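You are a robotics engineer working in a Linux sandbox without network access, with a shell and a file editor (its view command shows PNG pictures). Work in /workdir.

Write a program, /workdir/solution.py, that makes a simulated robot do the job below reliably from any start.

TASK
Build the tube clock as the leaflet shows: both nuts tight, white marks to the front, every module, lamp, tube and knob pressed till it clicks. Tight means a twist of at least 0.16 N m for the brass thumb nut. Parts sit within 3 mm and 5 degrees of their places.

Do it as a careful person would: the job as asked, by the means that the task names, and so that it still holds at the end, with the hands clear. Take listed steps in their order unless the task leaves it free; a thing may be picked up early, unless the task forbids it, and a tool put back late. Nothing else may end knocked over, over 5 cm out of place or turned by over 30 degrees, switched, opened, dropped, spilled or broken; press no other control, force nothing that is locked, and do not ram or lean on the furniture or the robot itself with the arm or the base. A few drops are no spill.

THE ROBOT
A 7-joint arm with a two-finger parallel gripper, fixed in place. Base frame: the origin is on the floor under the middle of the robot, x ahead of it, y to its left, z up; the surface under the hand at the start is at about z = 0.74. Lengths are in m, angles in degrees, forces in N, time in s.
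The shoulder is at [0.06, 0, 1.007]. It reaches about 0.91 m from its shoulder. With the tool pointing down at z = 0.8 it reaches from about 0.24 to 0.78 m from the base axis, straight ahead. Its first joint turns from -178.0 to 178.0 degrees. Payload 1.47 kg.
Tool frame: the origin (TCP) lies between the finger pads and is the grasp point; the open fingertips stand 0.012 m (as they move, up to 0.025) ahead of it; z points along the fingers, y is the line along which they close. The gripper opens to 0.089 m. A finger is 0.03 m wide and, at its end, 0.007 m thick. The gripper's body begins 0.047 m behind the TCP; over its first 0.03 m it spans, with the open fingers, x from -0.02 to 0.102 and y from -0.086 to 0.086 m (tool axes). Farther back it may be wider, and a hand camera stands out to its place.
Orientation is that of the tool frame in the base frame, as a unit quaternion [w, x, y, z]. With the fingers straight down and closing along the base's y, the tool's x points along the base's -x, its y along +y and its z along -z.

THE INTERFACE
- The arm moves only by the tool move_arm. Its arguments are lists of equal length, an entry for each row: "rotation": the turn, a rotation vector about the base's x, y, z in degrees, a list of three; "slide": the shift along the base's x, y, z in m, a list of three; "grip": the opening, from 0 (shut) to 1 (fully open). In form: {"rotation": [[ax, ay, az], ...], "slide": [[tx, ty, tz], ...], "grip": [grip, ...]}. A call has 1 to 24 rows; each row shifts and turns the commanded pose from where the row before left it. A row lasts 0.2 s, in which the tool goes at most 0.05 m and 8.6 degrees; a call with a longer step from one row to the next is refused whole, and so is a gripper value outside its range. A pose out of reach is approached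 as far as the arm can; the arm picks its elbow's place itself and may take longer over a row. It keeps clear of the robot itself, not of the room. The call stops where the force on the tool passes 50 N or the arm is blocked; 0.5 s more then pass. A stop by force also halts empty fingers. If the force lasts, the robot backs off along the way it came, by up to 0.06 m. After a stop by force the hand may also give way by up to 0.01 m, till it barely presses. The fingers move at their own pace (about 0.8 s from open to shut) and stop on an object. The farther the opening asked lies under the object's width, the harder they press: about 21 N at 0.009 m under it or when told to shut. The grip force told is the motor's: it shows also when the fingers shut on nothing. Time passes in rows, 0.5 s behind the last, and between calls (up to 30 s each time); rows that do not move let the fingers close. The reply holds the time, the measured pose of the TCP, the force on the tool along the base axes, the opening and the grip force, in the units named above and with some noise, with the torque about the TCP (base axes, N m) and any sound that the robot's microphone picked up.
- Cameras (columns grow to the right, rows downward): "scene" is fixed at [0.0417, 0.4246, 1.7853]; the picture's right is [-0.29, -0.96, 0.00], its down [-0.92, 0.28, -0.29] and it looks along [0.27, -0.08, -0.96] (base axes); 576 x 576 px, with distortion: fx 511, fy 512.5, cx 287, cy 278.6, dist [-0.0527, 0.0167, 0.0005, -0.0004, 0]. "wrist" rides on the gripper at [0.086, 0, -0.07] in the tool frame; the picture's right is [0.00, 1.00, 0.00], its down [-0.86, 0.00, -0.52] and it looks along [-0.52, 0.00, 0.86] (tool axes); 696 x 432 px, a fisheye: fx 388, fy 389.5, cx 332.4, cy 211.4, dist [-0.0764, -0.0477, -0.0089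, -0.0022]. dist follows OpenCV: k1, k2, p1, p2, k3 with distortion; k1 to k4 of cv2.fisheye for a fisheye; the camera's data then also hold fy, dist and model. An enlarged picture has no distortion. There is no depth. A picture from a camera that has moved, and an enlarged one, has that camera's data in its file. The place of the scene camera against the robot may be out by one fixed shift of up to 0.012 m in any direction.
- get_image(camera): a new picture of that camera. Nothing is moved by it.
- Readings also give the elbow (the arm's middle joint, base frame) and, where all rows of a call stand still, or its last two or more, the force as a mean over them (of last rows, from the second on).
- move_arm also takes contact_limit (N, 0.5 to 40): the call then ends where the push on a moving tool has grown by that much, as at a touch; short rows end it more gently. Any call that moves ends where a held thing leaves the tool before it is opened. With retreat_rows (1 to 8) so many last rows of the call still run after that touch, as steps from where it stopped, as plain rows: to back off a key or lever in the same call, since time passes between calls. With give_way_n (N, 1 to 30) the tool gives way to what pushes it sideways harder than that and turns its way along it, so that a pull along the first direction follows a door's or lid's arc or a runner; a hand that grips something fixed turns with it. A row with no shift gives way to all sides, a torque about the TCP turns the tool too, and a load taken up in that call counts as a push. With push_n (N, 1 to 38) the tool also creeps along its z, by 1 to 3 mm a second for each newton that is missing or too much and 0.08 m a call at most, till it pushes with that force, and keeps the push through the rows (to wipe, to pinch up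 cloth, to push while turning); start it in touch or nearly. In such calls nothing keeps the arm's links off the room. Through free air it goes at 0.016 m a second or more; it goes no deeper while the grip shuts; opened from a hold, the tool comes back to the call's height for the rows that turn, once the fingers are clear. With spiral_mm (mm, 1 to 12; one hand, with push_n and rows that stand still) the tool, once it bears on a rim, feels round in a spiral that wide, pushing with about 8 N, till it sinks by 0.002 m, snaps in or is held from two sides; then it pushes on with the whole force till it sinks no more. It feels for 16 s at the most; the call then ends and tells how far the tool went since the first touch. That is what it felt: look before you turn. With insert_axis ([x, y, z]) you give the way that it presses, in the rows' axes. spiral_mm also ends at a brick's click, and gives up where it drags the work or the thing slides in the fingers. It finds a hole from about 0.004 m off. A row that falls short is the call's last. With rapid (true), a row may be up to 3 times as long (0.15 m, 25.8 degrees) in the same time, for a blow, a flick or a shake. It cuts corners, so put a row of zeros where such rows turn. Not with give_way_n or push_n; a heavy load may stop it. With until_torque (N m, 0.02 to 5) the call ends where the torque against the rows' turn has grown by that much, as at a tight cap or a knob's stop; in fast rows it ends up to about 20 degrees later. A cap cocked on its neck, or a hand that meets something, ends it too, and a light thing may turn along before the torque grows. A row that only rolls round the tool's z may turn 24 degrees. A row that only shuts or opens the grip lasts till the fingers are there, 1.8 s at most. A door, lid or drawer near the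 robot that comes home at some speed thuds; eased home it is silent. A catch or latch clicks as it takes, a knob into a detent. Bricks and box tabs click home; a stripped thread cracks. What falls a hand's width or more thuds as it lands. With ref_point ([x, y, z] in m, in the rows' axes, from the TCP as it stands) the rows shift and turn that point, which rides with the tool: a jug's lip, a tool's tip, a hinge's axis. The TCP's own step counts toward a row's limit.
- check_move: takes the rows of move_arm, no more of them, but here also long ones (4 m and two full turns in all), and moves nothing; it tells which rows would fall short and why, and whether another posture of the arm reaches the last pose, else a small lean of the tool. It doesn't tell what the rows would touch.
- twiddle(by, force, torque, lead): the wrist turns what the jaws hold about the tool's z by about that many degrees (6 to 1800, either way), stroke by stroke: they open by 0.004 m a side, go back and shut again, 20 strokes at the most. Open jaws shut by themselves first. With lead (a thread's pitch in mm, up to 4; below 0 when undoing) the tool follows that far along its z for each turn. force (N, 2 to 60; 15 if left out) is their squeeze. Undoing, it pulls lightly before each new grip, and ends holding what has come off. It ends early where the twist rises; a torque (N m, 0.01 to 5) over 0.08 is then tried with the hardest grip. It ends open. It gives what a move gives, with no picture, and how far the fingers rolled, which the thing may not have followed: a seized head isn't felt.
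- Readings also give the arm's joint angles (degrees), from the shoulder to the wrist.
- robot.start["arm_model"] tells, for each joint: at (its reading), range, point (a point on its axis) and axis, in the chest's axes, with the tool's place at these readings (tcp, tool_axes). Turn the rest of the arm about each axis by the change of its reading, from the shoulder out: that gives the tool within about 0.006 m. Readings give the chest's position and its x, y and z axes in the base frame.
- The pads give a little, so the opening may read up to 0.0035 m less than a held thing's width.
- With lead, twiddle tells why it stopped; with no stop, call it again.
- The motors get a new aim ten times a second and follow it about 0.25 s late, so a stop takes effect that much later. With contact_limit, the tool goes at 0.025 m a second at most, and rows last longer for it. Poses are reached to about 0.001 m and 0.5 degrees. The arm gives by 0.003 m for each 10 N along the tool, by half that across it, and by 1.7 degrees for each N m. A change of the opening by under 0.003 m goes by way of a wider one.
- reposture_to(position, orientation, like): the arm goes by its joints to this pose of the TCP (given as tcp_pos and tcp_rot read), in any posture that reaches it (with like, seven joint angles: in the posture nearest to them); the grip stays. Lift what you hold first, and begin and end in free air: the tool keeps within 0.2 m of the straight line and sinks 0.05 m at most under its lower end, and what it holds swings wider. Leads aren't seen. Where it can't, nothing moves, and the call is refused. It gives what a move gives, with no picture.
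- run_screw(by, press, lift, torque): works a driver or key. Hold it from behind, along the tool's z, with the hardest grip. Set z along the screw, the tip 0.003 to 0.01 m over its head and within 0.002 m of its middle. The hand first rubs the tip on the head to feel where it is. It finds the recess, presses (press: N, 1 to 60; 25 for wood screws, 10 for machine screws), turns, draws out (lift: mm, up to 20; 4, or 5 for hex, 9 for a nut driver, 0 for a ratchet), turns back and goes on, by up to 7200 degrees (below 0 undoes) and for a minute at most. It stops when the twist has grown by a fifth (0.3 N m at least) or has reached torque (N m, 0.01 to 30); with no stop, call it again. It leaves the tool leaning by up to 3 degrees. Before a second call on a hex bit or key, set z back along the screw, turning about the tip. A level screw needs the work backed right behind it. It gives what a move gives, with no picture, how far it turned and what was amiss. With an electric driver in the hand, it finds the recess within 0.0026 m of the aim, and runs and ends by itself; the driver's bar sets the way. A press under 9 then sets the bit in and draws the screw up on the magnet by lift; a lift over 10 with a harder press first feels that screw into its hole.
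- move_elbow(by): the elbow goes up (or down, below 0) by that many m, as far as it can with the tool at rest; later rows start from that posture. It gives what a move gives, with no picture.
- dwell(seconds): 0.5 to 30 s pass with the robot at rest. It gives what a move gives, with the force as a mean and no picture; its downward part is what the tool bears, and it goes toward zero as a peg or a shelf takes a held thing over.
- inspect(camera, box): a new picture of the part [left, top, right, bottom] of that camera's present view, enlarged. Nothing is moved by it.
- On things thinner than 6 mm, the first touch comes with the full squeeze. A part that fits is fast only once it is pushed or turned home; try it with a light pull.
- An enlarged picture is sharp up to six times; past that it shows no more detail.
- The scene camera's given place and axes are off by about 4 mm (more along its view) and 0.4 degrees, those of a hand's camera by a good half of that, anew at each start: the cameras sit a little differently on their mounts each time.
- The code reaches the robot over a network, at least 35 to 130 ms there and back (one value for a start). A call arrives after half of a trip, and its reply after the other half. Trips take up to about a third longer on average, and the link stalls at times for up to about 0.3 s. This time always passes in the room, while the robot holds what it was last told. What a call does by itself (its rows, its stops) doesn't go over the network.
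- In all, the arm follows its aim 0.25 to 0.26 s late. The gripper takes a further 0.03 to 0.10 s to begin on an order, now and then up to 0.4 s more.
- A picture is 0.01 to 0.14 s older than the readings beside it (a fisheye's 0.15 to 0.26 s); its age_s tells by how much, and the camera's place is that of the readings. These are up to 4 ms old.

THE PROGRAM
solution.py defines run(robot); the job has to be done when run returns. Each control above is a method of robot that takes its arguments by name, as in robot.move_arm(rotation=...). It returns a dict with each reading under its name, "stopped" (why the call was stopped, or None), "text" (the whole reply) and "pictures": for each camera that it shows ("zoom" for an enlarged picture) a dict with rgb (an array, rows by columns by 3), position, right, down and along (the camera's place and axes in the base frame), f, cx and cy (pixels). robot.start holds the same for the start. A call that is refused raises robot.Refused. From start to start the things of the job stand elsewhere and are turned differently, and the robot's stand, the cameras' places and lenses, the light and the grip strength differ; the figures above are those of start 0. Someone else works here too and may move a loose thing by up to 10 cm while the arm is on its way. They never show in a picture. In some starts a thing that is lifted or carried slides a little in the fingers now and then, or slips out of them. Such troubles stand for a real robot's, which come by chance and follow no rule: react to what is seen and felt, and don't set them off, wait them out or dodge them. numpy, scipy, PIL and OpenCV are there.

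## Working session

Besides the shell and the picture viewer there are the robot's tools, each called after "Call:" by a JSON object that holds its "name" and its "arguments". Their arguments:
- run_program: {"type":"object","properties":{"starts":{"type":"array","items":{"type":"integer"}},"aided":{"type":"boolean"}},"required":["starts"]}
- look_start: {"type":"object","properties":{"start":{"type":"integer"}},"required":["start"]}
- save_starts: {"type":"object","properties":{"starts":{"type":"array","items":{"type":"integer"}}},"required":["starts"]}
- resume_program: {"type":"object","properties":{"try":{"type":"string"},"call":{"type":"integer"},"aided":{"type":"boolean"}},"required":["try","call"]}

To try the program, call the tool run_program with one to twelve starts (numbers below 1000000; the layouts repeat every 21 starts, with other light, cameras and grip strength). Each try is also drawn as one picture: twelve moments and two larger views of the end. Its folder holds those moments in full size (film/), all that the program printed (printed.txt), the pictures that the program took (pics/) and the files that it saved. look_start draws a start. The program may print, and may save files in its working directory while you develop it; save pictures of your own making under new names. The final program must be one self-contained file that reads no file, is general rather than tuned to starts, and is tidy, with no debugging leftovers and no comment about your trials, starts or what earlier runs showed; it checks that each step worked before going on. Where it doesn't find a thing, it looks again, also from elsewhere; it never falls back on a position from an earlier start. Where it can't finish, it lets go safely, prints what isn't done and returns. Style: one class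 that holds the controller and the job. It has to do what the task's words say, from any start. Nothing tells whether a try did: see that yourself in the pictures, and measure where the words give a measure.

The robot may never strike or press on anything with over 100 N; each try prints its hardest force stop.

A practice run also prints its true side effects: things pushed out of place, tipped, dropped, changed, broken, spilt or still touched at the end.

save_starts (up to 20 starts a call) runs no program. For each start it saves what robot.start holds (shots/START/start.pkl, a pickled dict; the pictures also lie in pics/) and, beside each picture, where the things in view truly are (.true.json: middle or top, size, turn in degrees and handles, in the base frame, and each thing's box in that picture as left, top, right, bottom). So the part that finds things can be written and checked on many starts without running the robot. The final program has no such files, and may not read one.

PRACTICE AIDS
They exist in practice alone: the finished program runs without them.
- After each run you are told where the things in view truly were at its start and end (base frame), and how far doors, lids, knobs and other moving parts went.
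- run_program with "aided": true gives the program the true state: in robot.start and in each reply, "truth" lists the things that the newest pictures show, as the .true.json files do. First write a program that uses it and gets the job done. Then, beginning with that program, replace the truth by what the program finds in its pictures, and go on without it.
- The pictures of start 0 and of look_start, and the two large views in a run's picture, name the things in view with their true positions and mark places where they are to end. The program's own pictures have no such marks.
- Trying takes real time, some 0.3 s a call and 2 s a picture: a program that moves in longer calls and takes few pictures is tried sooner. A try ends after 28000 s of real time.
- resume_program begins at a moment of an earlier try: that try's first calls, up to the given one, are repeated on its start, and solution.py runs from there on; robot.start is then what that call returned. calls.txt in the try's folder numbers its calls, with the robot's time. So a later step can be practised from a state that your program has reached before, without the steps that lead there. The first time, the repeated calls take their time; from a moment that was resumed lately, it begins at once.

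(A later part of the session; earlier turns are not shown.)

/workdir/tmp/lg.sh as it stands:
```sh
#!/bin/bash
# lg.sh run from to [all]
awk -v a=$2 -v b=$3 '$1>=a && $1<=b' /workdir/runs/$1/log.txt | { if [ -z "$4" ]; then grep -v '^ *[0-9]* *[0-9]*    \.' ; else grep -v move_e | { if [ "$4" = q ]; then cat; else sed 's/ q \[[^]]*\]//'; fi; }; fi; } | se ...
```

Call:
{"name": "run_program", "arguments": {"starts": [37,17,18,19,41,49], "aided": true}}

```text
start 37: the program ran to its end; ended at 906 s after 368 calls; force stops 0; side effects: none; picture: runs/030_start37/film.png
truly, at the start (base frame, m): brass spacer middle [0.002, 0.562, 0.747], turned 136.0 degrees; brass spacer middle [0.394, 0.612, 0.759], turned -81.0 degrees; gold fascia middle [0.316, 0.344, 0.768], turned -45.0 degrees; brass thumb nut middle [0.495, 0.17, 0.76], turned -45.0 degrees; brass thumb nut middle [0.537, 0.127, 0.76], turned -45.0 degrees; digit tube middle [0.23, 0.612, 0.793], turned -45.0 degrees; digit tube middle [0.247, 0.685, 0.765], turned -45.0 degrees; digit tube middle [0.138, 0.704, 0.793], turned -95.0 degrees; digit tube middle [0.583, 0.258, 0.793], turned -25.0 degrees; digit tube middle [0.629, 0.212, 0.793], turned -115.0 degrees; digit tube middle [0.675, 0.166, 0.793], turned -45.0 degrees; colon lamp middle [0.088, 0.647, 0.787], turned -45.0 degrees; colon lamp middle [0.619, 0.117, 0.787], turned -45.0 degrees; red power module middle [0.29, 0.679, 0.768], turned -44.0 degrees; blue timer module middle [0.226, 0.743, 0.766], turned 44.0 degrees; yellow receiver module middle [0.675, 0.319, 0.762], turned -81.0 degrees
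truly, at the end (base frame, m): brass spacer middle [0.502, 0.315, 0.783], turned -178.0 degrees; brass spacer middle [0.287, 0.529, 0.783], turned -79.0 degrees; gold fascia middle [0.367, 0.396, 0.772], turned -45.0 degrees; brass thumb nut middle [0.495, 0.17, 0.76], turned -45.0 degrees; brass thumb nut middle [0.537, 0.127, 0.76], turned -45.0 degrees; digit tube middle [0.23, 0.612, 0.793], turned -45.0 degrees; digit tube middle [0.558, 0.192, 0.765], turned -173.0 degrees; digit tube middle [0.138, 0.704, 0.793], turned -95.0 degrees; digit tube middle [0.583, 0.258, 0.793], turned -25.0 degrees; digit tube middle [0.629, 0.212, 0.793], turned -115.0 degrees; digit tube middle [0.675, 0.166, 0.793], turned -45.0 degrees; colon lamp middle [0.619, 0.117, 0.787], turned -45.0 degrees; red power module middle [0.385, 0.516, 0.79], turned -45.0 degrees; blue timer module middle [0.437, 0.465, 0.787], turned -44.0 degrees; yellow receiver module middle [0.488, 0.414, 0.789], turned -45.0 degrees; cream setting knob middle [0.7, 0.269, 0.761], turned -45.0 degrees
Trying again: the fascia has slipped.
Trying again: the fascia has slipped.
Giving up: a fascia couldn't be put in place.
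Not done: fascia, nut, lamp, tube, knob.

start 17: the program ran to its end; ended at 1010 s after 477 calls; force stops 0; side effects: none; picture: runs/030_start17/film.png
truly, at the start (base frame, m): brass spacer middle [0.292, 0.678, 0.759], turned -77.0 degrees; brass spacer middle [0.171, 0.683, 0.759], turned -137.0 degrees; gold fascia middle [0.316, 0.274, 0.768], turned -45.0 degrees; brass thumb nut middle [0.495, 0.099, 0.76], turned -45.0 degrees; brass thumb nut middle [0.537, 0.057, 0.76], turned -45.0 degrees; digit tube middle [0.23, 0.541, 0.793], turned -45.0 degrees; digit tube middle [0.184, 0.587, 0.793], turned -10.0 degrees; digit tube middle [0.138, 0.633, 0.793], turned -95.0 degrees; digit tube middle [0.583, 0.187, 0.793], turned -25.0 degrees; digit tube middle [0.629, 0.142, 0.793], turned -115.0 degrees; digit tube middle [0.675, 0.096, 0.793], turned -45.0 degrees; colon lamp middle [0.088, 0.576, 0.787], turned -45.0 degrees; colon lamp middle [0.619, 0.046, 0.787], turned -45.0 degrees; red power module middle [0.29, 0.608, 0.768], turned -45.0 degrees; blue timer module middle [0.226, 0.672, 0.766], turned 45.0 degrees; yellow receiver module middle [0.65, 0.248, 0.767], turned -45.0 degrees
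truly, at the end (base frame, m): gold fascia middle [0.393, 0.351, 0.792], turned -45.0 degrees; brass thumb nut middle [0.502, 0.244, 0.802], turned -148.0 degrees; brass thumb nut middle [0.286, 0.459, 0.802], turned -105.0 degrees; digit tube middle [0.313, 0.432, 0.817], turned -45.0 degrees; digit tube middle [0.339, 0.406, 0.817], turned -45.0 degrees; digit tube middle [0.381, 0.364, 0.817], turned -45.0 degrees; digit tube middle [0.475, 0.271, 0.817], turned -45.0 degrees; digit tube middle [0.449, 0.296, 0.817], turned -45.0 degrees; digit tube middle [0.407, 0.338, 0.817], turned -45.0 degrees; colon lamp middle [0.36, 0.385, 0.811], turned -46.0 degrees; colon lamp middle [0.428, 0.317, 0.811], turned -44.0 degrees; red power module middle [0.385, 0.445, 0.79], turned -45.0 degrees; blue timer module middle [0.437, 0.393, 0.787], turned -45.0 degrees; yellow receiver module middle [0.488, 0.343, 0.788], turned -45.0 degrees; cream setting knob middle [0.534, 0.296, 0.797], turned -84.0 degrees; cream setting knob middle [0.339, 0.491, 0.797], turned -164.0 degrees
The clock is built.

start 18: the program ran to its end; ended at 1047 s after 509 calls; force stops 0; side effects: none; picture: runs/030_start18/film.png
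truly, at the start (base frame, m): brass spacer middle [0.025, 0.689, 0.759], turned -51.0 degrees; brass spacer middle [0.354, 0.624, 0.759], turned 136.0 degrees; gold fascia middle [0.245, 0.344, 0.768], turned -45.0 degrees; brass thumb nut middle [0.424, 0.17, 0.76], turned -45.0 degrees; brass thumb nut middle [0.467, 0.127, 0.76], turned -45.0 degrees; digit tube middle [0.159, 0.612, 0.793], turned -45.0 degrees; digit tube middle [0.113, 0.658, 0.793], turned -10.0 degrees; digit tube middle [0.067, 0.704, 0.793], turned -95.0 degrees; digit tube middle [0.513, 0.258, 0.793], turned -25.0 degrees; digit tube middle [0.559, 0.212, 0.793], turned -115.0 degrees; digit tube middle [0.605, 0.166, 0.793], turned -45.0 degrees; colon lamp middle [0.018, 0.647, 0.787], turned -45.0 degrees; colon lamp middle [0.548, 0.117, 0.787], turned -45.0 degrees; red power module middle [0.23, 0.692, 0.764], turned -45.0 degrees; blue timer module middle [0.155, 0.742, 0.766], turned 45.0 degrees; yellow receiver module middle [0.58, 0.318, 0.767], turned -45.0 degrees
truly, at the end (base frame, m): gold fascia middle [0.322, 0.422, 0.792], turned -45.0 degrees; brass thumb nut middle [0.43, 0.315, 0.802], turned -153.0 degrees; brass thumb nut middle [0.215, 0.53, 0.802], turned -105.0 degrees; digit tube middle [0.242, 0.503, 0.817], turned -45.0 degrees; digit tube middle [0.268, 0.477, 0.817], turned -45.0 degrees; digit tube middle [0.31, 0.435, 0.817], turned -45.0 degrees; digit tube middle [0.403, 0.342, 0.817], turned -45.0 degrees; digit tube middle [0.378, 0.367, 0.817], turned -45.0 degrees; digit tube middle [0.335, 0.41, 0.817], turned -45.0 degrees; colon lamp middle [0.289, 0.456, 0.811], turned -46.0 degrees; colon lamp middle [0.357, 0.388, 0.811], turned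 -44.0 degrees; red power module middle [0.314, 0.516, 0.79], turned -45.0 degrees; blue timer module middle [0.365, 0.465, 0.787], turned -45.0 degrees; yellow receiver module middle [0.416, 0.414, 0.788], turned -45.0 degrees; cream setting knob middle [0.463, 0.367, 0.797], turned -153.0 degrees; cream setting knob middle [0.268, 0.562, 0.797], turned 3.0 degrees
The clock is built.

start 19: the program ran to its end; ended at 1085 s after 510 calls; force stops 0; side effects: none; picture: runs/030_start19/film.png
truly, at the start (base frame, m): brass spacer middle [0.054, 0.499, 0.759], turned 21.0 degrees; brass spacer middle [-0.02, 0.608, 0.759], turned 108.0 degrees; gold fascia middle [0.281, 0.309, 0.768], turned -45.0 degrees; brass thumb nut middle [0.457, 0.111, 0.76], turned -136.0 degrees; brass thumb nut middle [0.502, 0.092, 0.76], turned -45.0 degrees; digit tube middle [0.194, 0.576, 0.793], turned -45.0 degrees; digit tube middle [0.105, 0.579, 0.765], turned -50.0 degrees; digit tube middle [0.102, 0.668, 0.793], turned -95.0 degrees; digit tube middle [0.548, 0.223, 0.793], turned -25.0 degrees; digit tube middle [0.594, 0.177, 0.793], turned -115.0 degrees; digit tube middle [0.64, 0.131, 0.793], turned -45.0 degrees; colon lamp middle [0.053, 0.612, 0.787], turned -45.0 degrees; colon lamp middle [0.583, 0.081, 0.787], turned -45.0 degrees; red power module middle [0.254, 0.644, 0.768], turned -45.0 degrees; blue timer module middle [0.191, 0.707, 0.766], turned 45.0 degrees; yellow receiver module middle [0.611, 0.26, 0.762], turned -26.0 degrees
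truly, at the end (base frame, m): gold fascia middle [0.359, 0.387, 0.792], turned -45.0 degrees; brass thumb nut middle [0.466, 0.279, 0.802], turned 83.0 degrees; brass thumb nut middle [0.251, 0.494, 0.802], turned -97.0 degrees; digit tube middle [0.278, 0.467, 0.817], turned -45.0 degrees; digit tube middle [0.303, 0.442, 0.817], turned -45.0 degrees; digit tube middle [0.345, 0.399, 0.817], turned -45.0 degrees; digit tube middle [0.439, 0.306, 0.817], turned -45.0 degrees; digit tube middle [0.413, 0.331, 0.817], turned -45.0 degrees; digit tube middle [0.371, 0.374, 0.817], turned -45.0 degrees; colon lamp middle [0.324, 0.42, 0.811], turned -47.0 degrees; colon lamp middle [0.392, 0.353, 0.811], turned -45.0 degrees; red power module middle [0.349, 0.48, 0.79], turned -45.0 degrees; blue timer module middle [0.4, 0.429, 0.787], turned -45.0 degrees; yellow receiver module middle [0.452, 0.378, 0.789], turned -45.0 degrees; cream setting knob middle [0.498, 0.332, 0.797], turned -44.0 degrees; cream setting knob middle [0.303, 0.527, 0.797], turned -8.0 degrees
The clock is built.

start 41: the program ran to its end; ended at 917 s after 331 calls; force stops 0; side effects: none; picture: runs/030_start41/film.png
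truly, at the start (base frame, m): brass spacer middle [0.016, 0.759, 0.759], turned 75.0 degrees; brass spacer middle [-0.13, 0.545, 0.747], turned -129.0 degrees; gold fascia middle [0.175, 0.344, 0.768], turned -45.0 degrees; brass thumb nut middle [0.354, 0.17, 0.76], turned -45.0 degrees; brass thumb nut middle [0.396, 0.127, 0.76], turned -45.0 degrees; digit tube middle [0.088, 0.612, 0.793], turned -45.0 degrees; digit tube middle [0.042, 0.658, 0.793], turned -10.0 degrees; digit tube middle [-0.004, 0.704, 0.793], turned -95.0 degrees; digit tube middle [0.442, 0.258, 0.793], turned -25.0 degrees; digit tube middle [0.488, 0.212, 0.793], turned -115.0 degrees; digit tube middle [0.491, 0.128, 0.774], turned -131.0 degrees; colon lamp middle [-0.053, 0.647, 0.787], turned -45.0 degrees; colon lamp middle [0.448, 0.097, 0.762], turned -55.0 degrees; red power module middle [0.148, 0.679, 0.768], turned -45.0 degrees; blue timer module middle [0.085, 0.742, 0.766], turned 45.0 degrees; yellow receiver module middle [0.509, 0.318, 0.767], turned -45.0 degrees
truly, at the end (base frame, m): brass spacer middle [0.206, 0.532, 0.783], turned -40.0 degrees; brass spacer middle [0.145, 0.53, 0.783], turned -89.0 degrees; gold fascia middle [0.175, 0.344, 0.768], turned -45.0 degrees; brass thumb nut middle [0.354, 0.17, 0.76], turned -45.0 degrees; brass thumb nut middle [0.396, 0.127, 0.76], turned -45.0 degrees; digit tube middle [0.088, 0.612, 0.793], turned -45.0 degrees; digit tube middle [0.042, 0.658, 0.793], turned -10.0 degrees; digit tube middle [-0.004, 0.704, 0.793], turned -95.0 degrees; digit tube middle [0.442, 0.258, 0.793], turned -25.0 degrees; digit tube middle [0.488, 0.212, 0.793], turned -115.0 degrees; digit tube middle [0.534, 0.167, 0.793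], turned 50.0 degrees; colon lamp middle [-0.053, 0.647, 0.787], turned -45.0 degrees; colon lamp middle [0.448, 0.097, 0.762], turned -55.0 degrees; red power module middle [0.244, 0.515, 0.79], turned -45.0 degrees; blue timer module middle [0.295, 0.465, 0.787], turned -46.0 degrees; yellow receiver module middle [0.346, 0.414, 0.788], turned -45.0 degrees
Trying again: the spacer has slipped.
Giving up: a spacer couldn't be put in place.
Not done: spacer, fascia, nut, lamp, tube, knob.

start 49: the program ran to its end; ended at 1066 s after 511 calls; force stops 0; side effects: none; picture: runs/030_start49/film.png
truly, at the start (base frame, m): brass spacer middle [0.423, 0.594, 0.759], turned 108.0 degrees; brass spacer middle [0.278, 0.778, 0.759], turned -19.0 degrees; gold fascia middle [0.281, 0.38, 0.768], turned -45.0 degrees; brass thumb nut middle [0.46, 0.205, 0.76], turned -45.0 degrees; brass thumb nut middle [0.513, 0.176, 0.76], turned 81.0 degrees; digit tube middle [0.194, 0.647, 0.793], turned -45.0 degrees; digit tube middle [0.148, 0.693, 0.793], turned -10.0 degrees; digit tube middle [0.102, 0.739, 0.793], turned -95.0 degrees; digit tube middle [0.548, 0.294, 0.793], turned -25.0 degrees; digit tube middle [0.594, 0.248, 0.793], turned -115.0 degrees; digit tube middle [0.64, 0.202, 0.793], turned -45.0 degrees; colon lamp middle [0.053, 0.682, 0.787], turned -45.0 degrees; colon lamp middle [0.583, 0.152, 0.787], turned -45.0 degrees; red power module middle [0.28, 0.714, 0.763], turned -46.0 degrees; blue timer module middle [0.191, 0.778, 0.766], turned 45.0 degrees; yellow receiver module middle [0.615, 0.354, 0.767], turned -45.0 degrees
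truly, at the end (base frame, m): gold fascia middle [0.359, 0.458, 0.792], turned -45.0 degrees; brass thumb nut middle [0.466, 0.351, 0.802], turned -155.0 degrees; brass thumb nut middle [0.25, 0.565, 0.802], turned -1.0 degrees; digit tube middle [0.277, 0.538, 0.817], turned -44.0 degrees; digit tube middle [0.303, 0.513, 0.817], turned -45.0 degrees; digit tube middle [0.345, 0.471, 0.817], turned -45.0 degrees; digit tube middle [0.439, 0.377, 0.817], turned -45.0 degrees; digit tube middle [0.413, 0.403, 0.817], turned -45.0 degrees; digit tube middle [0.371, 0.445, 0.817], turned -45.0 degrees; colon lamp middle [0.392, 0.424, 0.811], turned -44.0 degrees; red power module middle [0.349, 0.551, 0.791], turned -45.0 degrees; blue timer module middle [0.4, 0.501, 0.788], turned -45.0 degrees; yellow receiver module middle [0.452, 0.449, 0.788], turned -45.0 degrees; cream setting knob middle [0.303, 0.598, 0.797], turned 2.0 degrees; cream setting knob middle [0.498, 0.403, 0.797], turned -22.0 degrees; clock plinth middle [0.378, 0.478, 0.776], turned -45.0 degrees
The clock is built.
```

```bash
cd /workdir; n=$(grep RECOVER runs/030_start37/log.txt | head -1 | awk '{print $1}'); tmp/lg.sh 030_start37 $((n-12)) 370 | grep -v -E " look .* (330|300)" | cut -c1-170 | head -70
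```

```text
 223 524 look [152. 0. 31.] 44 TRUE brass spacer [152.1 -0.2 30.3] tilt 0 yaw -133
 223 524 SITS True
 223 524 ATTEMPT fascia [ 0. 0. 38.] real 701
 223 524 EXAMINE fascia [ -0. -110.1 16. ] tilt 0 yaw 0
 225 528 look [ -0. -110.1 16. ] 362 TRUE gold fascia [ 0.3 -110. 15.3] tilt 0 yaw 0
 225 528 SEEN fascia [ 0.2 -110.1 16. ] tilt 0 yaw 0 sup 0.76 mark 0.00 views 1
 225 528 PLAN 7.2s cost 0.17 w 44 gap 6.5 tip [ 0. 0. -1.5] lean 0 -> 0 cam -180 -> 180 to fascia [ 0. 0. 40.] tilt 0 yaw 0
 228 544 look [ 0.2 -110.1 16. ] 362 TRUE gold fascia [ 0.3 -110. 15.3] tilt 0 yaw 0
 232 549 PICKED fascia [ 0.1 -110. 15.9] tilt 0 yaw 0
 234 553 RECOVER : the fascia has slipped
 243 572 ADD fascia [ -0.8 -110.1 16. ] tilt 0 yaw -0 sup 0.73 mark 0.00
 243 572 ATTEMPT fascia [ 0. 0. 38.] real 745
 243 572 EXAMINE fascia [ -0.8 -110.1 16. ] tilt 0 yaw -0
 245 574 look [ -0.8 -110.1 16. ] 362 TRUE gold fascia [ -0.5 -109.3 15.3] tilt 0 yaw 0
 245 574 SEEN fascia [ -0.5 -110.1 16. ] tilt 0 yaw -0 sup 0.76 mark 0.00 views 1
 245 574 PLAN 0.2s cost 0.16 w 44 gap 6.5 tip [ 0. 0. -1.5] lean 0 -> 0 cam 180 -> 180 to fascia [ 0. 0. 40.] tilt 0 yaw 0
 248 583 look [ -0.5 -110.1 16. ] 362 TRUE gold fascia [ -0.5 -109.3 15.3] tilt 0 yaw 0
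 252 588 PICKED fascia [ -0.6 -110.2 16. ] tilt 0 yaw -0
 254 592 RECOVER : the fascia has slipped
 263 611 ADD fascia [ 0.1 -47.1 14.9] tilt 32 yaw -180 sup 0.58 mark 0.00
 263 611 ATTEMPT fascia [ 0. 0. 38.] real 781
 263 611 EXAMINE fascia [ 0.1 -47.1 14.9] tilt 32 yaw -180
 265 617 look [ 0.1 -47.1 14.9] 392
 268 628 look [ 0.4 -47.6 15.6] 392
 268 628 SEEN fascia [ 0.1 -46.6 13.4] tilt 32 yaw -180 sup 0.54 mark 0.00 views 2
 268 628 PLAN 0.0s none
 268 628 PLAN 0.0s none
 268 628 PLAN 0.0s none
 268 628 PLAN 0.0s none
 268 628 PLAN 0.0s none
 268 628 PLAN 0.0s none
 268 628 PLAN 0.0s none
 280 659 ADD fascia [ -0.5 -43.4 15.7] tilt 42 yaw -180 sup 0.56 mark 0.00
 280 659 ATTEMPT fascia [ 0. 0. 38.] real 825
 280 659 EXAMINE fascia [ -0.5 -43.4 15.7] tilt 42 yaw -180
 282 664 look [ -0.5 -43.4 15.7] 392
 285 675 look [ -0.3 -43.2 15.3] 392
 285 675 SEEN fascia [ -0.4 -42.9 14.9] tilt 37 yaw -180 sup 0.63 mark 0.00 views 2
 285 675 PLAN 0.0s none
 285 675 PLAN 0.0s none
 285 675 PLAN 0.0s none
 285 675 PLAN 0.0s none
 285 675 PLAN 0.0s none
 285 675 PLAN 0.0s none
 285 675 PLAN 0.0s none
 297 706 ADD fascia [ -0.6 -40. 16.9] tilt 41 yaw -180 sup 0.44 mark 0.00
 297 706 ATTEMPT fascia [ 0. 0. 38.] real 866
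 297 706 EXAMINE fascia [ -0.6 -40. 16.9] tilt 41 yaw -180
 299 712 look [ -0.6 -40. 16.9] 392
 302 723 look [ -0.6 -40.1 16.7] 392
 302 723 SEEN fascia [ -0.5 -40.3 17. ] tilt 44 yaw -180 sup 0.60 mark 0.00 views 2
 302 723 PLAN 0.0s none
 302 723 PLAN 0.0s none
 302 723 PLAN 0.0s none
 302 723 PLAN 0.0s none
 302 723 PLAN 0.0s none
 302 723 PLAN 0.0s none
 302 723 PLAN 0.0s none
 314 754 ADD fascia [ -0.7 -39.9 18. ] tilt 50 yaw 0 sup 0.65 mark 0.00
 314 754 ATTEMPT fascia [ 0. 0. 38.] real 910
 314 754 EXAMINE fascia [ -0.7 -39.9 18. ] tilt 50 yaw 0
 316 760 look [ -0.7 -39.9 18. ] 392
 319 771 look [ -0.4 -39.3 17.8] 392
 319 771 SEEN fascia [ -0.5 -39.5 17.9] tilt 50 yaw 0 sup 0.60 mark 0.00 views 2
 319 771 PLAN 0.0s none
 319 771 PLAN 0.0s none
 319 771 PLAN 0.0s none
 319 771 PLAN 0.0s none
 319 771 PLAN 0.0s none
 319 771 PLAN 0.0s none
```

```bash
cd /workdir; n=$(grep RECOVER runs/030_start41/log.txt | head -1 | awk '{print $1}'); tmp/lg.sh 030_start41 $((n-22)) 340 | grep -v -E " look .* (330|300)" | cut -c1-170 | head -60
```

```text
 143 383 look [-357. -183.3 -5. ] 44 TRUE brass spacer [-357.3 -183.8 -5.2] tilt 0 yaw -84
 147 388 PICKED spacer [-356.7 -183.2 -5. ] tilt 0 yaw 4
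 150 393 look [-154.2 -1.5 63.5] 54 TRUE brass spacer [-153.6 -1.4 63.8] tilt 0 yaw -44
 150 393 HOLD spacer [-154.2 -1.5 63.5] tilt 0 yaw 45 by [ 0. -0. 0.] [-0. -0. 0.] grip 27.4
 155 399 look [-152. 0. 31.] 44 TRUE brass spacer [-151.5 -0.7 30.8] tilt 0 yaw -44
 155 399 SITS True
 155 399 ATTEMPT spacer [152. 0. 24.] real 560
 155 399 EXAMINE spacer [-404.8 71. 7. ] tilt 0 yaw -70
 157 404 look [-404.8 71. 7. ] 44 TRUE brass spacer [-405.3 70.8 6.8] tilt 0 yaw 120
 157 404 SEEN spacer [-404.8 70.9 7. ] tilt 0 yaw -70 sup 0.84 mark 0.00 views 1
 157 404 PLAN 0.3s cost 2.67 w 14 gap 6.5 tip [-5.5 -3.2 6.4] lean 15 -> 15 cam 140 -> 60 to spacer [152. 0. 31.] tilt 0 yaw -150
 159 410 look [-404.8 70.9 7. ] 44 TRUE brass spacer [-405.3 70.8 6.8] tilt 0 yaw 120
 163 414 PICKED spacer [-404.9 71. 7. ] tilt 0 yaw -70
 165 419 RECOVER : the spacer has slipped
 175 441 ADD spacer [-113.8 48.9 30.8] tilt 90 yaw -21 sup 0.44 mark 0.00
 183 469 EXAMINE lamp [-163. 205.5 13.8] tilt 41 yaw -6
 185 479 look [-163. 205.5 13.8] 122 TRUE brass spacer [-110.5 44.6 30.8] tilt 90 yaw 5
 188 489 look [-131.1 240.1 -5.7] 122 TRUE red power modu [-71.6 59.4 37.8] tilt 1 yaw -0
 188 489 NOT SEEN lamp [-163. 205.5 13.8] tilt 41 yaw -6 sup 0.37 mark 0.03 views 0
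 188 489 EXAMINE lamp [-149.1 240.7 -5.8] tilt 90 yaw 163
 191 500 look [-149.1 240.7 -5.8] 122 TRUE red power modu [-71.6 59.4 37.8] tilt 1 yaw -0
 194 510 look [-144.9 237.3 9.6] 122 TRUE red power modu [-71.6 59.4 37.8] tilt 1 yaw -0
 194 510 NOT SEEN lamp [-149.1 240.7 -5.8] tilt 90 yaw 163 sup 0.33 mark 0.00 views 0
 194 510 ATTEMPT spacer [152. 0. 24.] real 672
 194 510 EXAMINE spacer [-113.8 48.9 30.8] tilt 90 yaw -21
 197 521 look [-113.8 48.9 30.8] 74 TRUE brass spacer [-110.5 44.6 30.8] tilt 90 yaw 5
 200 531 look [-110.2 44.9 30.8] 74 TRUE brass spacer [-110.5 44.6 30.8] tilt 90 yaw 5
 200 531 SEEN spacer [-109.9 44.9 31.3] tilt 90 yaw -176 sup 0.77 mark 0.00 views 2
 200 531 PLAN 0.2s none
 200 531 PLAN 0.7s none
 200 531 PLAN 0.7s none
 200 531 PLAN 0.7s none
 200 531 PLAN 0.8s none
 200 531 PLAN 0.7s none
 200 531 PLAN 0.7s none
 214 574 ADD lamp [-443.3 -3.9 5.9] tilt 60 yaw -88 sup 0.45 mark 0.00
 214 574 ADD spacer [-110. 45.2 30.8] tilt 90 yaw -176 sup 0.54 mark 0.00
 214 574 ATTEMPT spacer [152. 0. 24.] real 731
 214 574 EXAMINE spacer [-110. 45.2 30.8] tilt 90 yaw -176
 216 580 look [-110. 45.2 30.8] 74 TRUE brass spacer [-110.5 44.6 30.8] tilt 90 yaw 5
 219 590 look [-110.1 44.9 30.8] 74 TRUE brass spacer [-110.5 44.6 30.8] tilt 90 yaw 5
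 219 590 SEEN spacer [-110. 45. 30.8] tilt 90 yaw -176 sup 0.80 mark 0.00 views 2
 219 590 PLAN 0.1s none
 219 590 PLAN 0.5s none
 219 590 PLAN 0.6s none
 219 590 PLAN 0.6s none
 219 590 PLAN 0.6s none
 219 590 PLAN 0.5s none
 219 590 PLAN 0.6s none
 233 631 ADD spacer [-109.8 45. 30.8] tilt 90 yaw -176 sup 0.54 mark 0.00
 233 631 ATTEMPT spacer [152. 0. 24.] real 777
 233 631 EXAMINE spacer [-109.8 45. 30.8] tilt 90 yaw -176
 235 635 look [-109.8 45. 30.8] 74 TRUE brass spacer [-110.5 44.6 30.8] tilt 90 yaw 5
 238 645 look [-110.4 44.9 30.8] 74 TRUE brass spacer [-110.5 44.6 30.8] tilt 90 yaw 5
 238 645 SEEN spacer [-110. 44.9 31.5] tilt 90 yaw -175 sup 0.76 mark 0.00 views 2
 238 645 PLAN 0.1s none
 238 645 PLAN 0.7s none
 238 645 PLAN 0.6s none
 238 645 PLAN 0.7s none
 238 645 PLAN 0.6s none
```

```bash
cd /workdir; tmp/lg.sh 030_start37 229 234 all | cut -c1-220; tmp/lg.sh 030_start37 249 254 all | cut -c1-220; tmp/lg.sh 030_start41 160 165 all | cut -c1-220; echo; grep -H "RECOVER" runs/*/log.txt | grep -v "no longer\|refused\|dev:" | cut -c6-110 | head -40
```

```text
 229 546 . move_a 1 [ 0.8 -109.6 54.6] lean 0 F [ 0.3 -0.4 -1.1] Mz 0.01 w 57.6 
 230 547 . move_a 4 {cl4} [ 0.5 -109.3 36.2] lean 0 F [-0.4 -0.6 0.5] Mz -0.02 w 57.6 
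 231 548 . move_a 1 [ 1.5 -109.6 36.2] lean 0 F [ 0. 0. -0.3] Mz 0.00 w 44.1 
 232 549 . move_a 1 [ 1. -109.4 36.3] lean 0 F [ 0.4 -0.8 0. ] Mz 0.00 w 44.1 
 232 549 PICKED fascia [ 0.1 -110. 15.9] tilt 0 yaw 0
 233 550 . move_a 5 {cl15} [ 1. -109.8 51.3] lean 0 F [ 0.4 -0.4 -1.2] Mz 0.01 w 44.1 part [ 0.1 -109.9 28.9]
 234 553 . move_a 9 [-0. -3.4 89.7] lean 0 F [ 0.2 -0.6 -0.6] Mz -0.01 w 0.0 stopped in row 8: the held thing left the tool; the commande part [-1. -3.5 67.3]
 234 553 RECOVER : the fascia has slipped
 249 584 . move_a 1 [ 0.1 -111.3 55.5] lean 0 F [-0.6 -0.7 -0.1] Mz -0.01 w 56.8 
 250 586 . move_a 4 {cl4} [ 0.3 -109.7 36.4] lean 0 F [ 0. -0.7 -0.1] Mz 0.05 w 56.8 
 251 587 . move_a 1 [ 0.3 -109.8 36.5] lean 0 F [-0.5 0.8 -0.3] Mz -0.02 w 44.1 
 252 588 . move_a 1 [ 0.3 -109.9 36.5] lean 0 F [0.4 0. 0.5] Mz -0.01 w 44.1 
 252 588 PICKED fascia [ -0.6 -110.2 16. ] tilt 0 yaw -0
 253 590 . move_a 5 {cl15} [ 0.5 -110.5 52.6] lean 0 F [-0.5 -0.1 -0.9] Mz 0.00 w 44.1 part [ -0.3 -110.5 30.1]
 254 592 . move_a 9 [ 1.9 -1.6 80.2] lean 0 F [ 0.1 -0.1 0. ] Mz 0.01 w 0.0 stopped in row 9: the held thing left the tool; the commande part [ 1.1 -1.5 57.6]
 254 592 RECOVER : the fascia has slipped
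 160 411 . move_a 1 [-405.9 70.7 48.7] lean 15 F [ 0.1 -0.6 0.2] Mz -0.02 w 26.7 
 161 412 . move_a 4 {cl4} [-406. 71.1 29.1] lean 15 F [-0.1 0.1 0.1] Mz 0.01 w 26.7 
 162 413 . move_a 1 [-406. 71.1 29.2] lean 15 F [-0.4 -0.8 0.1] Mz -0.02 w 13.9 
 163 414 . move_a 1 [-406. 71.1 29.2] lean 15 F [-0.2 -0.1 0.1] Mz 0.04 w 13.9 
 163 414 PICKED spacer [-404.9 71. 7. ] tilt 0 yaw -70
 164 415 . move_a 5 {cl15} [-405.1 71.4 45.2] lean 15 F [-0.2 0.1 0.2] Mz 0.00 w 13.9 part [-404.5 70.7 16. ]
 165 419 . move_a 21 [ 73.7 12.3 123.8] lean 14 F [0.8 0.8 0.8] Mz -0.02 w 0.0 stopped in row 17: the held thing left the tool; the command part [73.3 10.6 94.6]
 165 419 RECOVER : the spacer has slipped

021_start2/log.txt: 141   334 RECOVER : the fascia can't be taken as it lies
021_start2/log.txt: 149   363 RECOVER : the fascia can't be taken as it lies
021_start2/log.txt: 157   388 RECOVER : the fascia can't be taken as it lies
021_start2/log.txt: 165   414 RECOVER : the fascia can't be taken as it lies
021_start2/log.txt: 173   439 RECOVER : the fascia can't be taken as it lies
023_start5/log.txt: 447  1966 RECOVER : a red module couldn't be found
023_start6/log.txt: 551  1306 RECOVER : the tube didn't go in
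023_start6/log.txt: 601  1441 RECOVER : the tube didn't go in
023_start7/log.txt: 622  2491 RECOVER : a yellow module couldn't be found
023_start8/log.txt:1599  6506 RECOVER : the tube isn't where it was
025_start29/log.txt: 464  1386 RECOVER : a spacer couldn't be put in place
025_start31/log.txt: 126   345 RECOVER : the spacer can't be reached
025_start31/log.txt: 134   377 RECOVER : the spacer can't be reached
025_start31/log.txt: 142   409 RECOVER : the spacer can't be reached
025_start31/log.txt: 150   440 RECOVER : the spacer can't be reached
027_start13/log.txt: 281   692 RECOVER : a spacer couldn't be put in place
027_start14/log.txt: 452  1020 RECOVER : the knob has slipped
027_start33/log.txt: 150   421 RECOVER : the fascia has slipped
028_start16/log.txt: 109   295 RECOVER : the tube didn't go in
028_start16/log.txt: 362   862 RECOVER : the arm didn't get to its place
028_start29/log.txt:  99   264 RECOVER : the fingers met something on their way to the tube
028_start31/log.txt: 379   863 RECOVER : the arm didn't get to its place
030_start37/log.txt: 234   553 RECOVER : the fascia has slipped
030_start37/log.txt: 254   592 RECOVER : the fascia has slipped
030_start37/log.txt: 365   900 RECOVER : a fascia couldn't be put in place
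030_start41/log.txt: 165   419 RECOVER : the spacer has slipped
030_start41/log.txt: 328   913 RECOVER : a spacer couldn't be put in place
```

```bash
cd /workdir; grep -H "HOLD" runs/*/log.txt | python -c "
import sys,re,numpy as np
for l in sys.stdin:
    m=re.search(r'HOLD (\w+).* by \[([^]]*)\] \[([^]]*)\]',l)
    d=np.array(m[2].split(),float); r=np.array(m[3].split(),float)
    if np.linalg.norm(d)>2 or np.linalg.norm(r)>4.5: print(l[5:16],l.split()[1],m[1],d,r)
" | head -30; grep -c HOLD runs/*/log.txt | awk -F: '{s+=$2} END{print s}'
```

```text
021_start0/ 455 knob [ 0.8 -1.4 -1.5] [-0.   0.1  0. ]
023_start6/ 544 tube [ 0.9 -1.7  0.9] [ 0.  -1.8  0. ]
023_start6/ 604 tube [0.1 9.7 2.2] [ 0.  16.2 -0. ]
023_start7/ 161 red [ 0.8  1.5 -2.5] [ 0.3 -8.2 -0.3]
025_start28 88 red [-0.   0.3 -0.5] [-0.  -6.1 -0.1]
025_start29 154 tube [ 0.3 -0.5 -2.1] [-0. -1.  0.]
027_start14 489 knob [ 0.3 -0.6  1.6] [-0.   5.6  0. ]
027_start29 122 red [-0.4  0.   1.6] [-0.1 -9.4  0.1]
027_start33 329 lamp [-0. -0.  0.] [-0. -0. -6.]
028_start13 197 nut [-1.6 -0.6 -1.1] [ 0.   3.1 -0. ]
028_start29 150 yellow [ 3.8  0.  -9.6] [ 0.  17.7  0.1]
030_start19 470 tube [-0.1  0.1 -2.9] [-0.  -1.1  0. ]
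030_start37 86 tube [ 1.5 -1.1 -1.9] [ 0.  -0.8 -0. ]
030_start49 68 red [-0.6  0.2  0.1] [-0.2 -5.  -0. ]
484
```

```bash
cd /workdir; tmp/lg.sh 030_start41 0 100 | grep -v -E " look .* (330|300|160)$" | cut -c1-150 | sed -n 3,60p
```

```text
 7 22 look [60. 25. 30.] 160 TRUE gold fascia [ -0.6 -108.4 16. ] tilt 0 yaw 0
 9 26 look [-60. 25. 30.] 160 TRUE gold fascia [ -0.6 -108.4 16. ] tilt 0 yaw 0
 11 30 look [60. 25. 30.] 160 TRUE gold fascia [ -0.6 -108.4 16. ] tilt 0 yaw 0
 14 34 look [ 0. 25. 30.] 160 TRUE gold fascia [ -0.6 -108.4 16. ] tilt 0 yaw 0
 14 34 KIT [252.6 422.4 752.2] -44.99 eye [-0.6 1.2 -2.8] [-1.1 0.8 0.5] mat [36.7 52.6 56.2]
 51 93 ADD fascia [ 0.1 -110. 16. ] tilt 0 yaw 0 sup 0.82 mark 0.00
 51 93 ADD red module [-254.8 108.1 16.4] tilt 0 yaw -1 sup 0.64 mark 0.00
 51 93 ADD blue module [-345. 107.9 13.9] tilt 0 yaw 90 sup 0.74 mark 0.00
 51 93 ADD yellow module [255.1 107.9 15.6] tilt 0 yaw 0 sup 0.68 mark 0.00
 51 93 ADD tube [-379.9 18. 41.1] tilt 0 yaw -5 sup 0.70 mark 0.11
 51 93 ADD tube [-315. 18. 41.1] tilt 0 yaw 35 sup 0.69 mark 1.24
 51 93 ADD tube [-250. 18. 41.] tilt 0 yaw 0 sup 0.69 mark 0.98
 51 93 ADD tube [250. 18. 41.1] tilt 0 yaw 20 sup 0.71 mark 1.08
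 51 93 ADD tube [314.9 18.1 41.1] tilt 0 yaw -70 sup 0.68 mark 1.13
 51 93 ADD lamp [-375. -56.9 35. ] tilt 0 yaw -1 sup 0.78 mark 1.32
 51 93 ADD tube [376.9 -39.6 21.8] tilt 69 yaw -94 sup 0.63 mark 0.33
 51 93 EXAMINE lamp [368.9 -98. 23.3] tilt 133 yaw 45
 53 124 look [368.9 -98. 23.3] 122 TRUE colon lamp [368.2 -91.9 9.8] tilt 99 yaw -10
 56 134 look [370.2 -98.4 21.9] 122 TRUE colon lamp [368.2 -91.9 9.8] tilt 99 yaw -10
 60 144 look [370.2 -98.4 21.8] 122 TRUE colon lamp [368.2 -91.9 9.8] tilt 99 yaw -10
 60 144 NOT SEEN lamp [370.2 -98.4 21.9] tilt 135 yaw 156 sup 0.57 mark 0.46 views 0
 60 144 ADD nut [ 309.9 -106.8 8. ] tilt 0 yaw -158 sup 0.75 mark 0.00
 60 144 ADD nut [ 249.8 -106.8 8. ] tilt 0 yaw 17 sup 0.71 mark 0.00
 60 144 ADD knob [317.1 106.2 8.7] tilt 0 yaw 138 sup 0.52 mark 0.00
 60 144 ADD knob [380. 108.2 8.7] tilt 0 yaw 135 sup 0.54 mark 0.00
 60 144 ADD spacer [-404.8 71. 7. ] tilt 0 yaw -70 sup 0.81 mark 0.00
 60 144 ADD spacer [-357. -183. -5.] tilt 0 yaw 4 sup 0.76 mark 0.00
 60 144 PLAN 6.3s cost 3.19 w 25 gap 6.5 tip [ 6.9 0.2 22.9] lean 31 -> 38 cam 91 -> 15 to tube [380. 18. 41.] tilt 0 yaw -167
 60 144 ATTEMPT tube None real 251
 60 144 EXAMINE tube [376.9 -39.6 21.8] tilt 69 yaw -94
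 62 174 look [376.9 -39.6 21.8] 135 TRUE digit tube [376.7 -39.6 21.8] tilt 70 yaw -86
 65 185 look [376.8 -39.4 21.4] 135 TRUE digit tube [376.7 -39.6 21.8] tilt 70 yaw -86
 65 185 SEEN tube [376.9 -39.6 22. ] tilt 70 yaw -88 sup 0.68 mark 1.05 views 2
 65 185 PLAN 1.9s cost 3.26 w 25 gap 6.5 tip [ 6.9 -0. 22.9] lean 32 -> 38 cam 92 -> -90 to tube [380. 18. 41.] tilt 0 yaw 90
 68 197 look [376.9 -39.6 22. ] 105 TRUE digit tube [376.7 -39.6 21.8] tilt 70 yaw -86
 72 202 PICKED tube [376.9 -39.5 21.8] tilt 70 yaw -97
 77 211 look [380.6 19.6 60.2] 115 TRUE digit tube [380.3 19.1 60.8] tilt 1 yaw 95
 77 211 HOLD tube [380.6 19.6 60.2] tilt 0 yaw 90 by [-0.1 -0.3 0.5] [ 0. 0.7 -0. ] grip 26.2
 81 218 ATTEMPT red module [-72.7 60. 26. ] real 306
 81 218 EXAMINE red module [-254.8 108.1 16.4] tilt 0 yaw -1
 85 225 look [-254.8 108.1 16.4] 74 TRUE red power modu [-255.4 107.5 15.8] tilt 0 yaw -0
 85 225 SEEN red module [-254.8 107.7 16.4] tilt 0 yaw -0 sup 0.75 mark 0.00 views 1
 85 225 PLAN 9.2s cost 1.03 w 20 gap 6.5 tip [ 0. 0. 11.1] lean 0 -> 0 cam 180 -> 180 to red module [-72.7 60. 37.4] tilt 0 yaw 0
 88 243 look [-254.8 107.7 16.4] 74 TRUE red power modu [-255.4 107.5 15.8] tilt 0 yaw -0
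 92 247 PICKED red module [-254.8 107.8 16.3] tilt 0 yaw -0
 95 251 look [-72.6 58.6 54.1] 84 TRUE red power modu [-72.3 58.7 53.8] tilt 1 yaw -0
 95 251 HOLD red module [-72.6 58.6 54.1] tilt 0 yaw -0 by [0.2 0.1 0.3] [-0.2 0. 0.3] grip 26.6
```

```bash
cd /workdir; ls; wc -l src/*.py; cat mk.sh; ls tmp | head -80
```

```text
mk.sh
pics
runs
shots
solution.py
src
src_bak1
src_bak2
src_bak3
src_bak4
start0
tmp
    73 src/dev_arm.py
    22 src/dev_exp.py
    81 src/dev_tail.py
    88 src/p0_math.py
    99 src/p1_shape.py
   137 src/p2_parts.py
    46 src/p2b_hand.py
   143 src/p3_fit.py
   317 src/p4_find.py
   105 src/p4b_kit.py
   186 src/p5_plan.py
   658 src/p6_job.py
  1955 total
#!/bin/bash
cd /workdir/src; cat p0_math.py p1_shape.py p2_parts.py p2b_hand.py p3_fit.py p4_find.py p4b_kit.py p5_plan.py p6_job.py $1 > ../solution.py; cd ..; python -c "import solution" && wc -l solution.py
a.png
b.png
base.py
c1.py
c2.py
c3.py
c4.py
c5.py
cal0.py
cal1.py
cal12.pkl
cal15.pkl
col.py
col2.py
col3.py
d12.npy
d15.npy
dev.py
e1.py
e10.py
e11.py
e12.py
e12b.py
e13.py
e2.py
e3.py
e5.py
e6.py
e7.py
e8.py
e9.py
ed.py
head.py
ld.py
lg.sh
look.py
m0.png
m1.png
m1.py
m15.png
m2.png
m2.py
m20.png
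m3.png
m3.py
m4.py
m5.py
mm.py
mont.py
o1.py
o1.txt
o15.txt
o2.py
o2.txt
o20.txt
o3.py
pl1.py
q.py
qq.py
r1.txt
reg.py
s1.py
sc.py
t1.py
t2.py
t3.py
t4.py
tab.py
tab2.py
top.log
v0.py
v1.py
x0.py
x1.py
x2.py
x3.py
x4.py
y1.py
y2.py
y3.py
```

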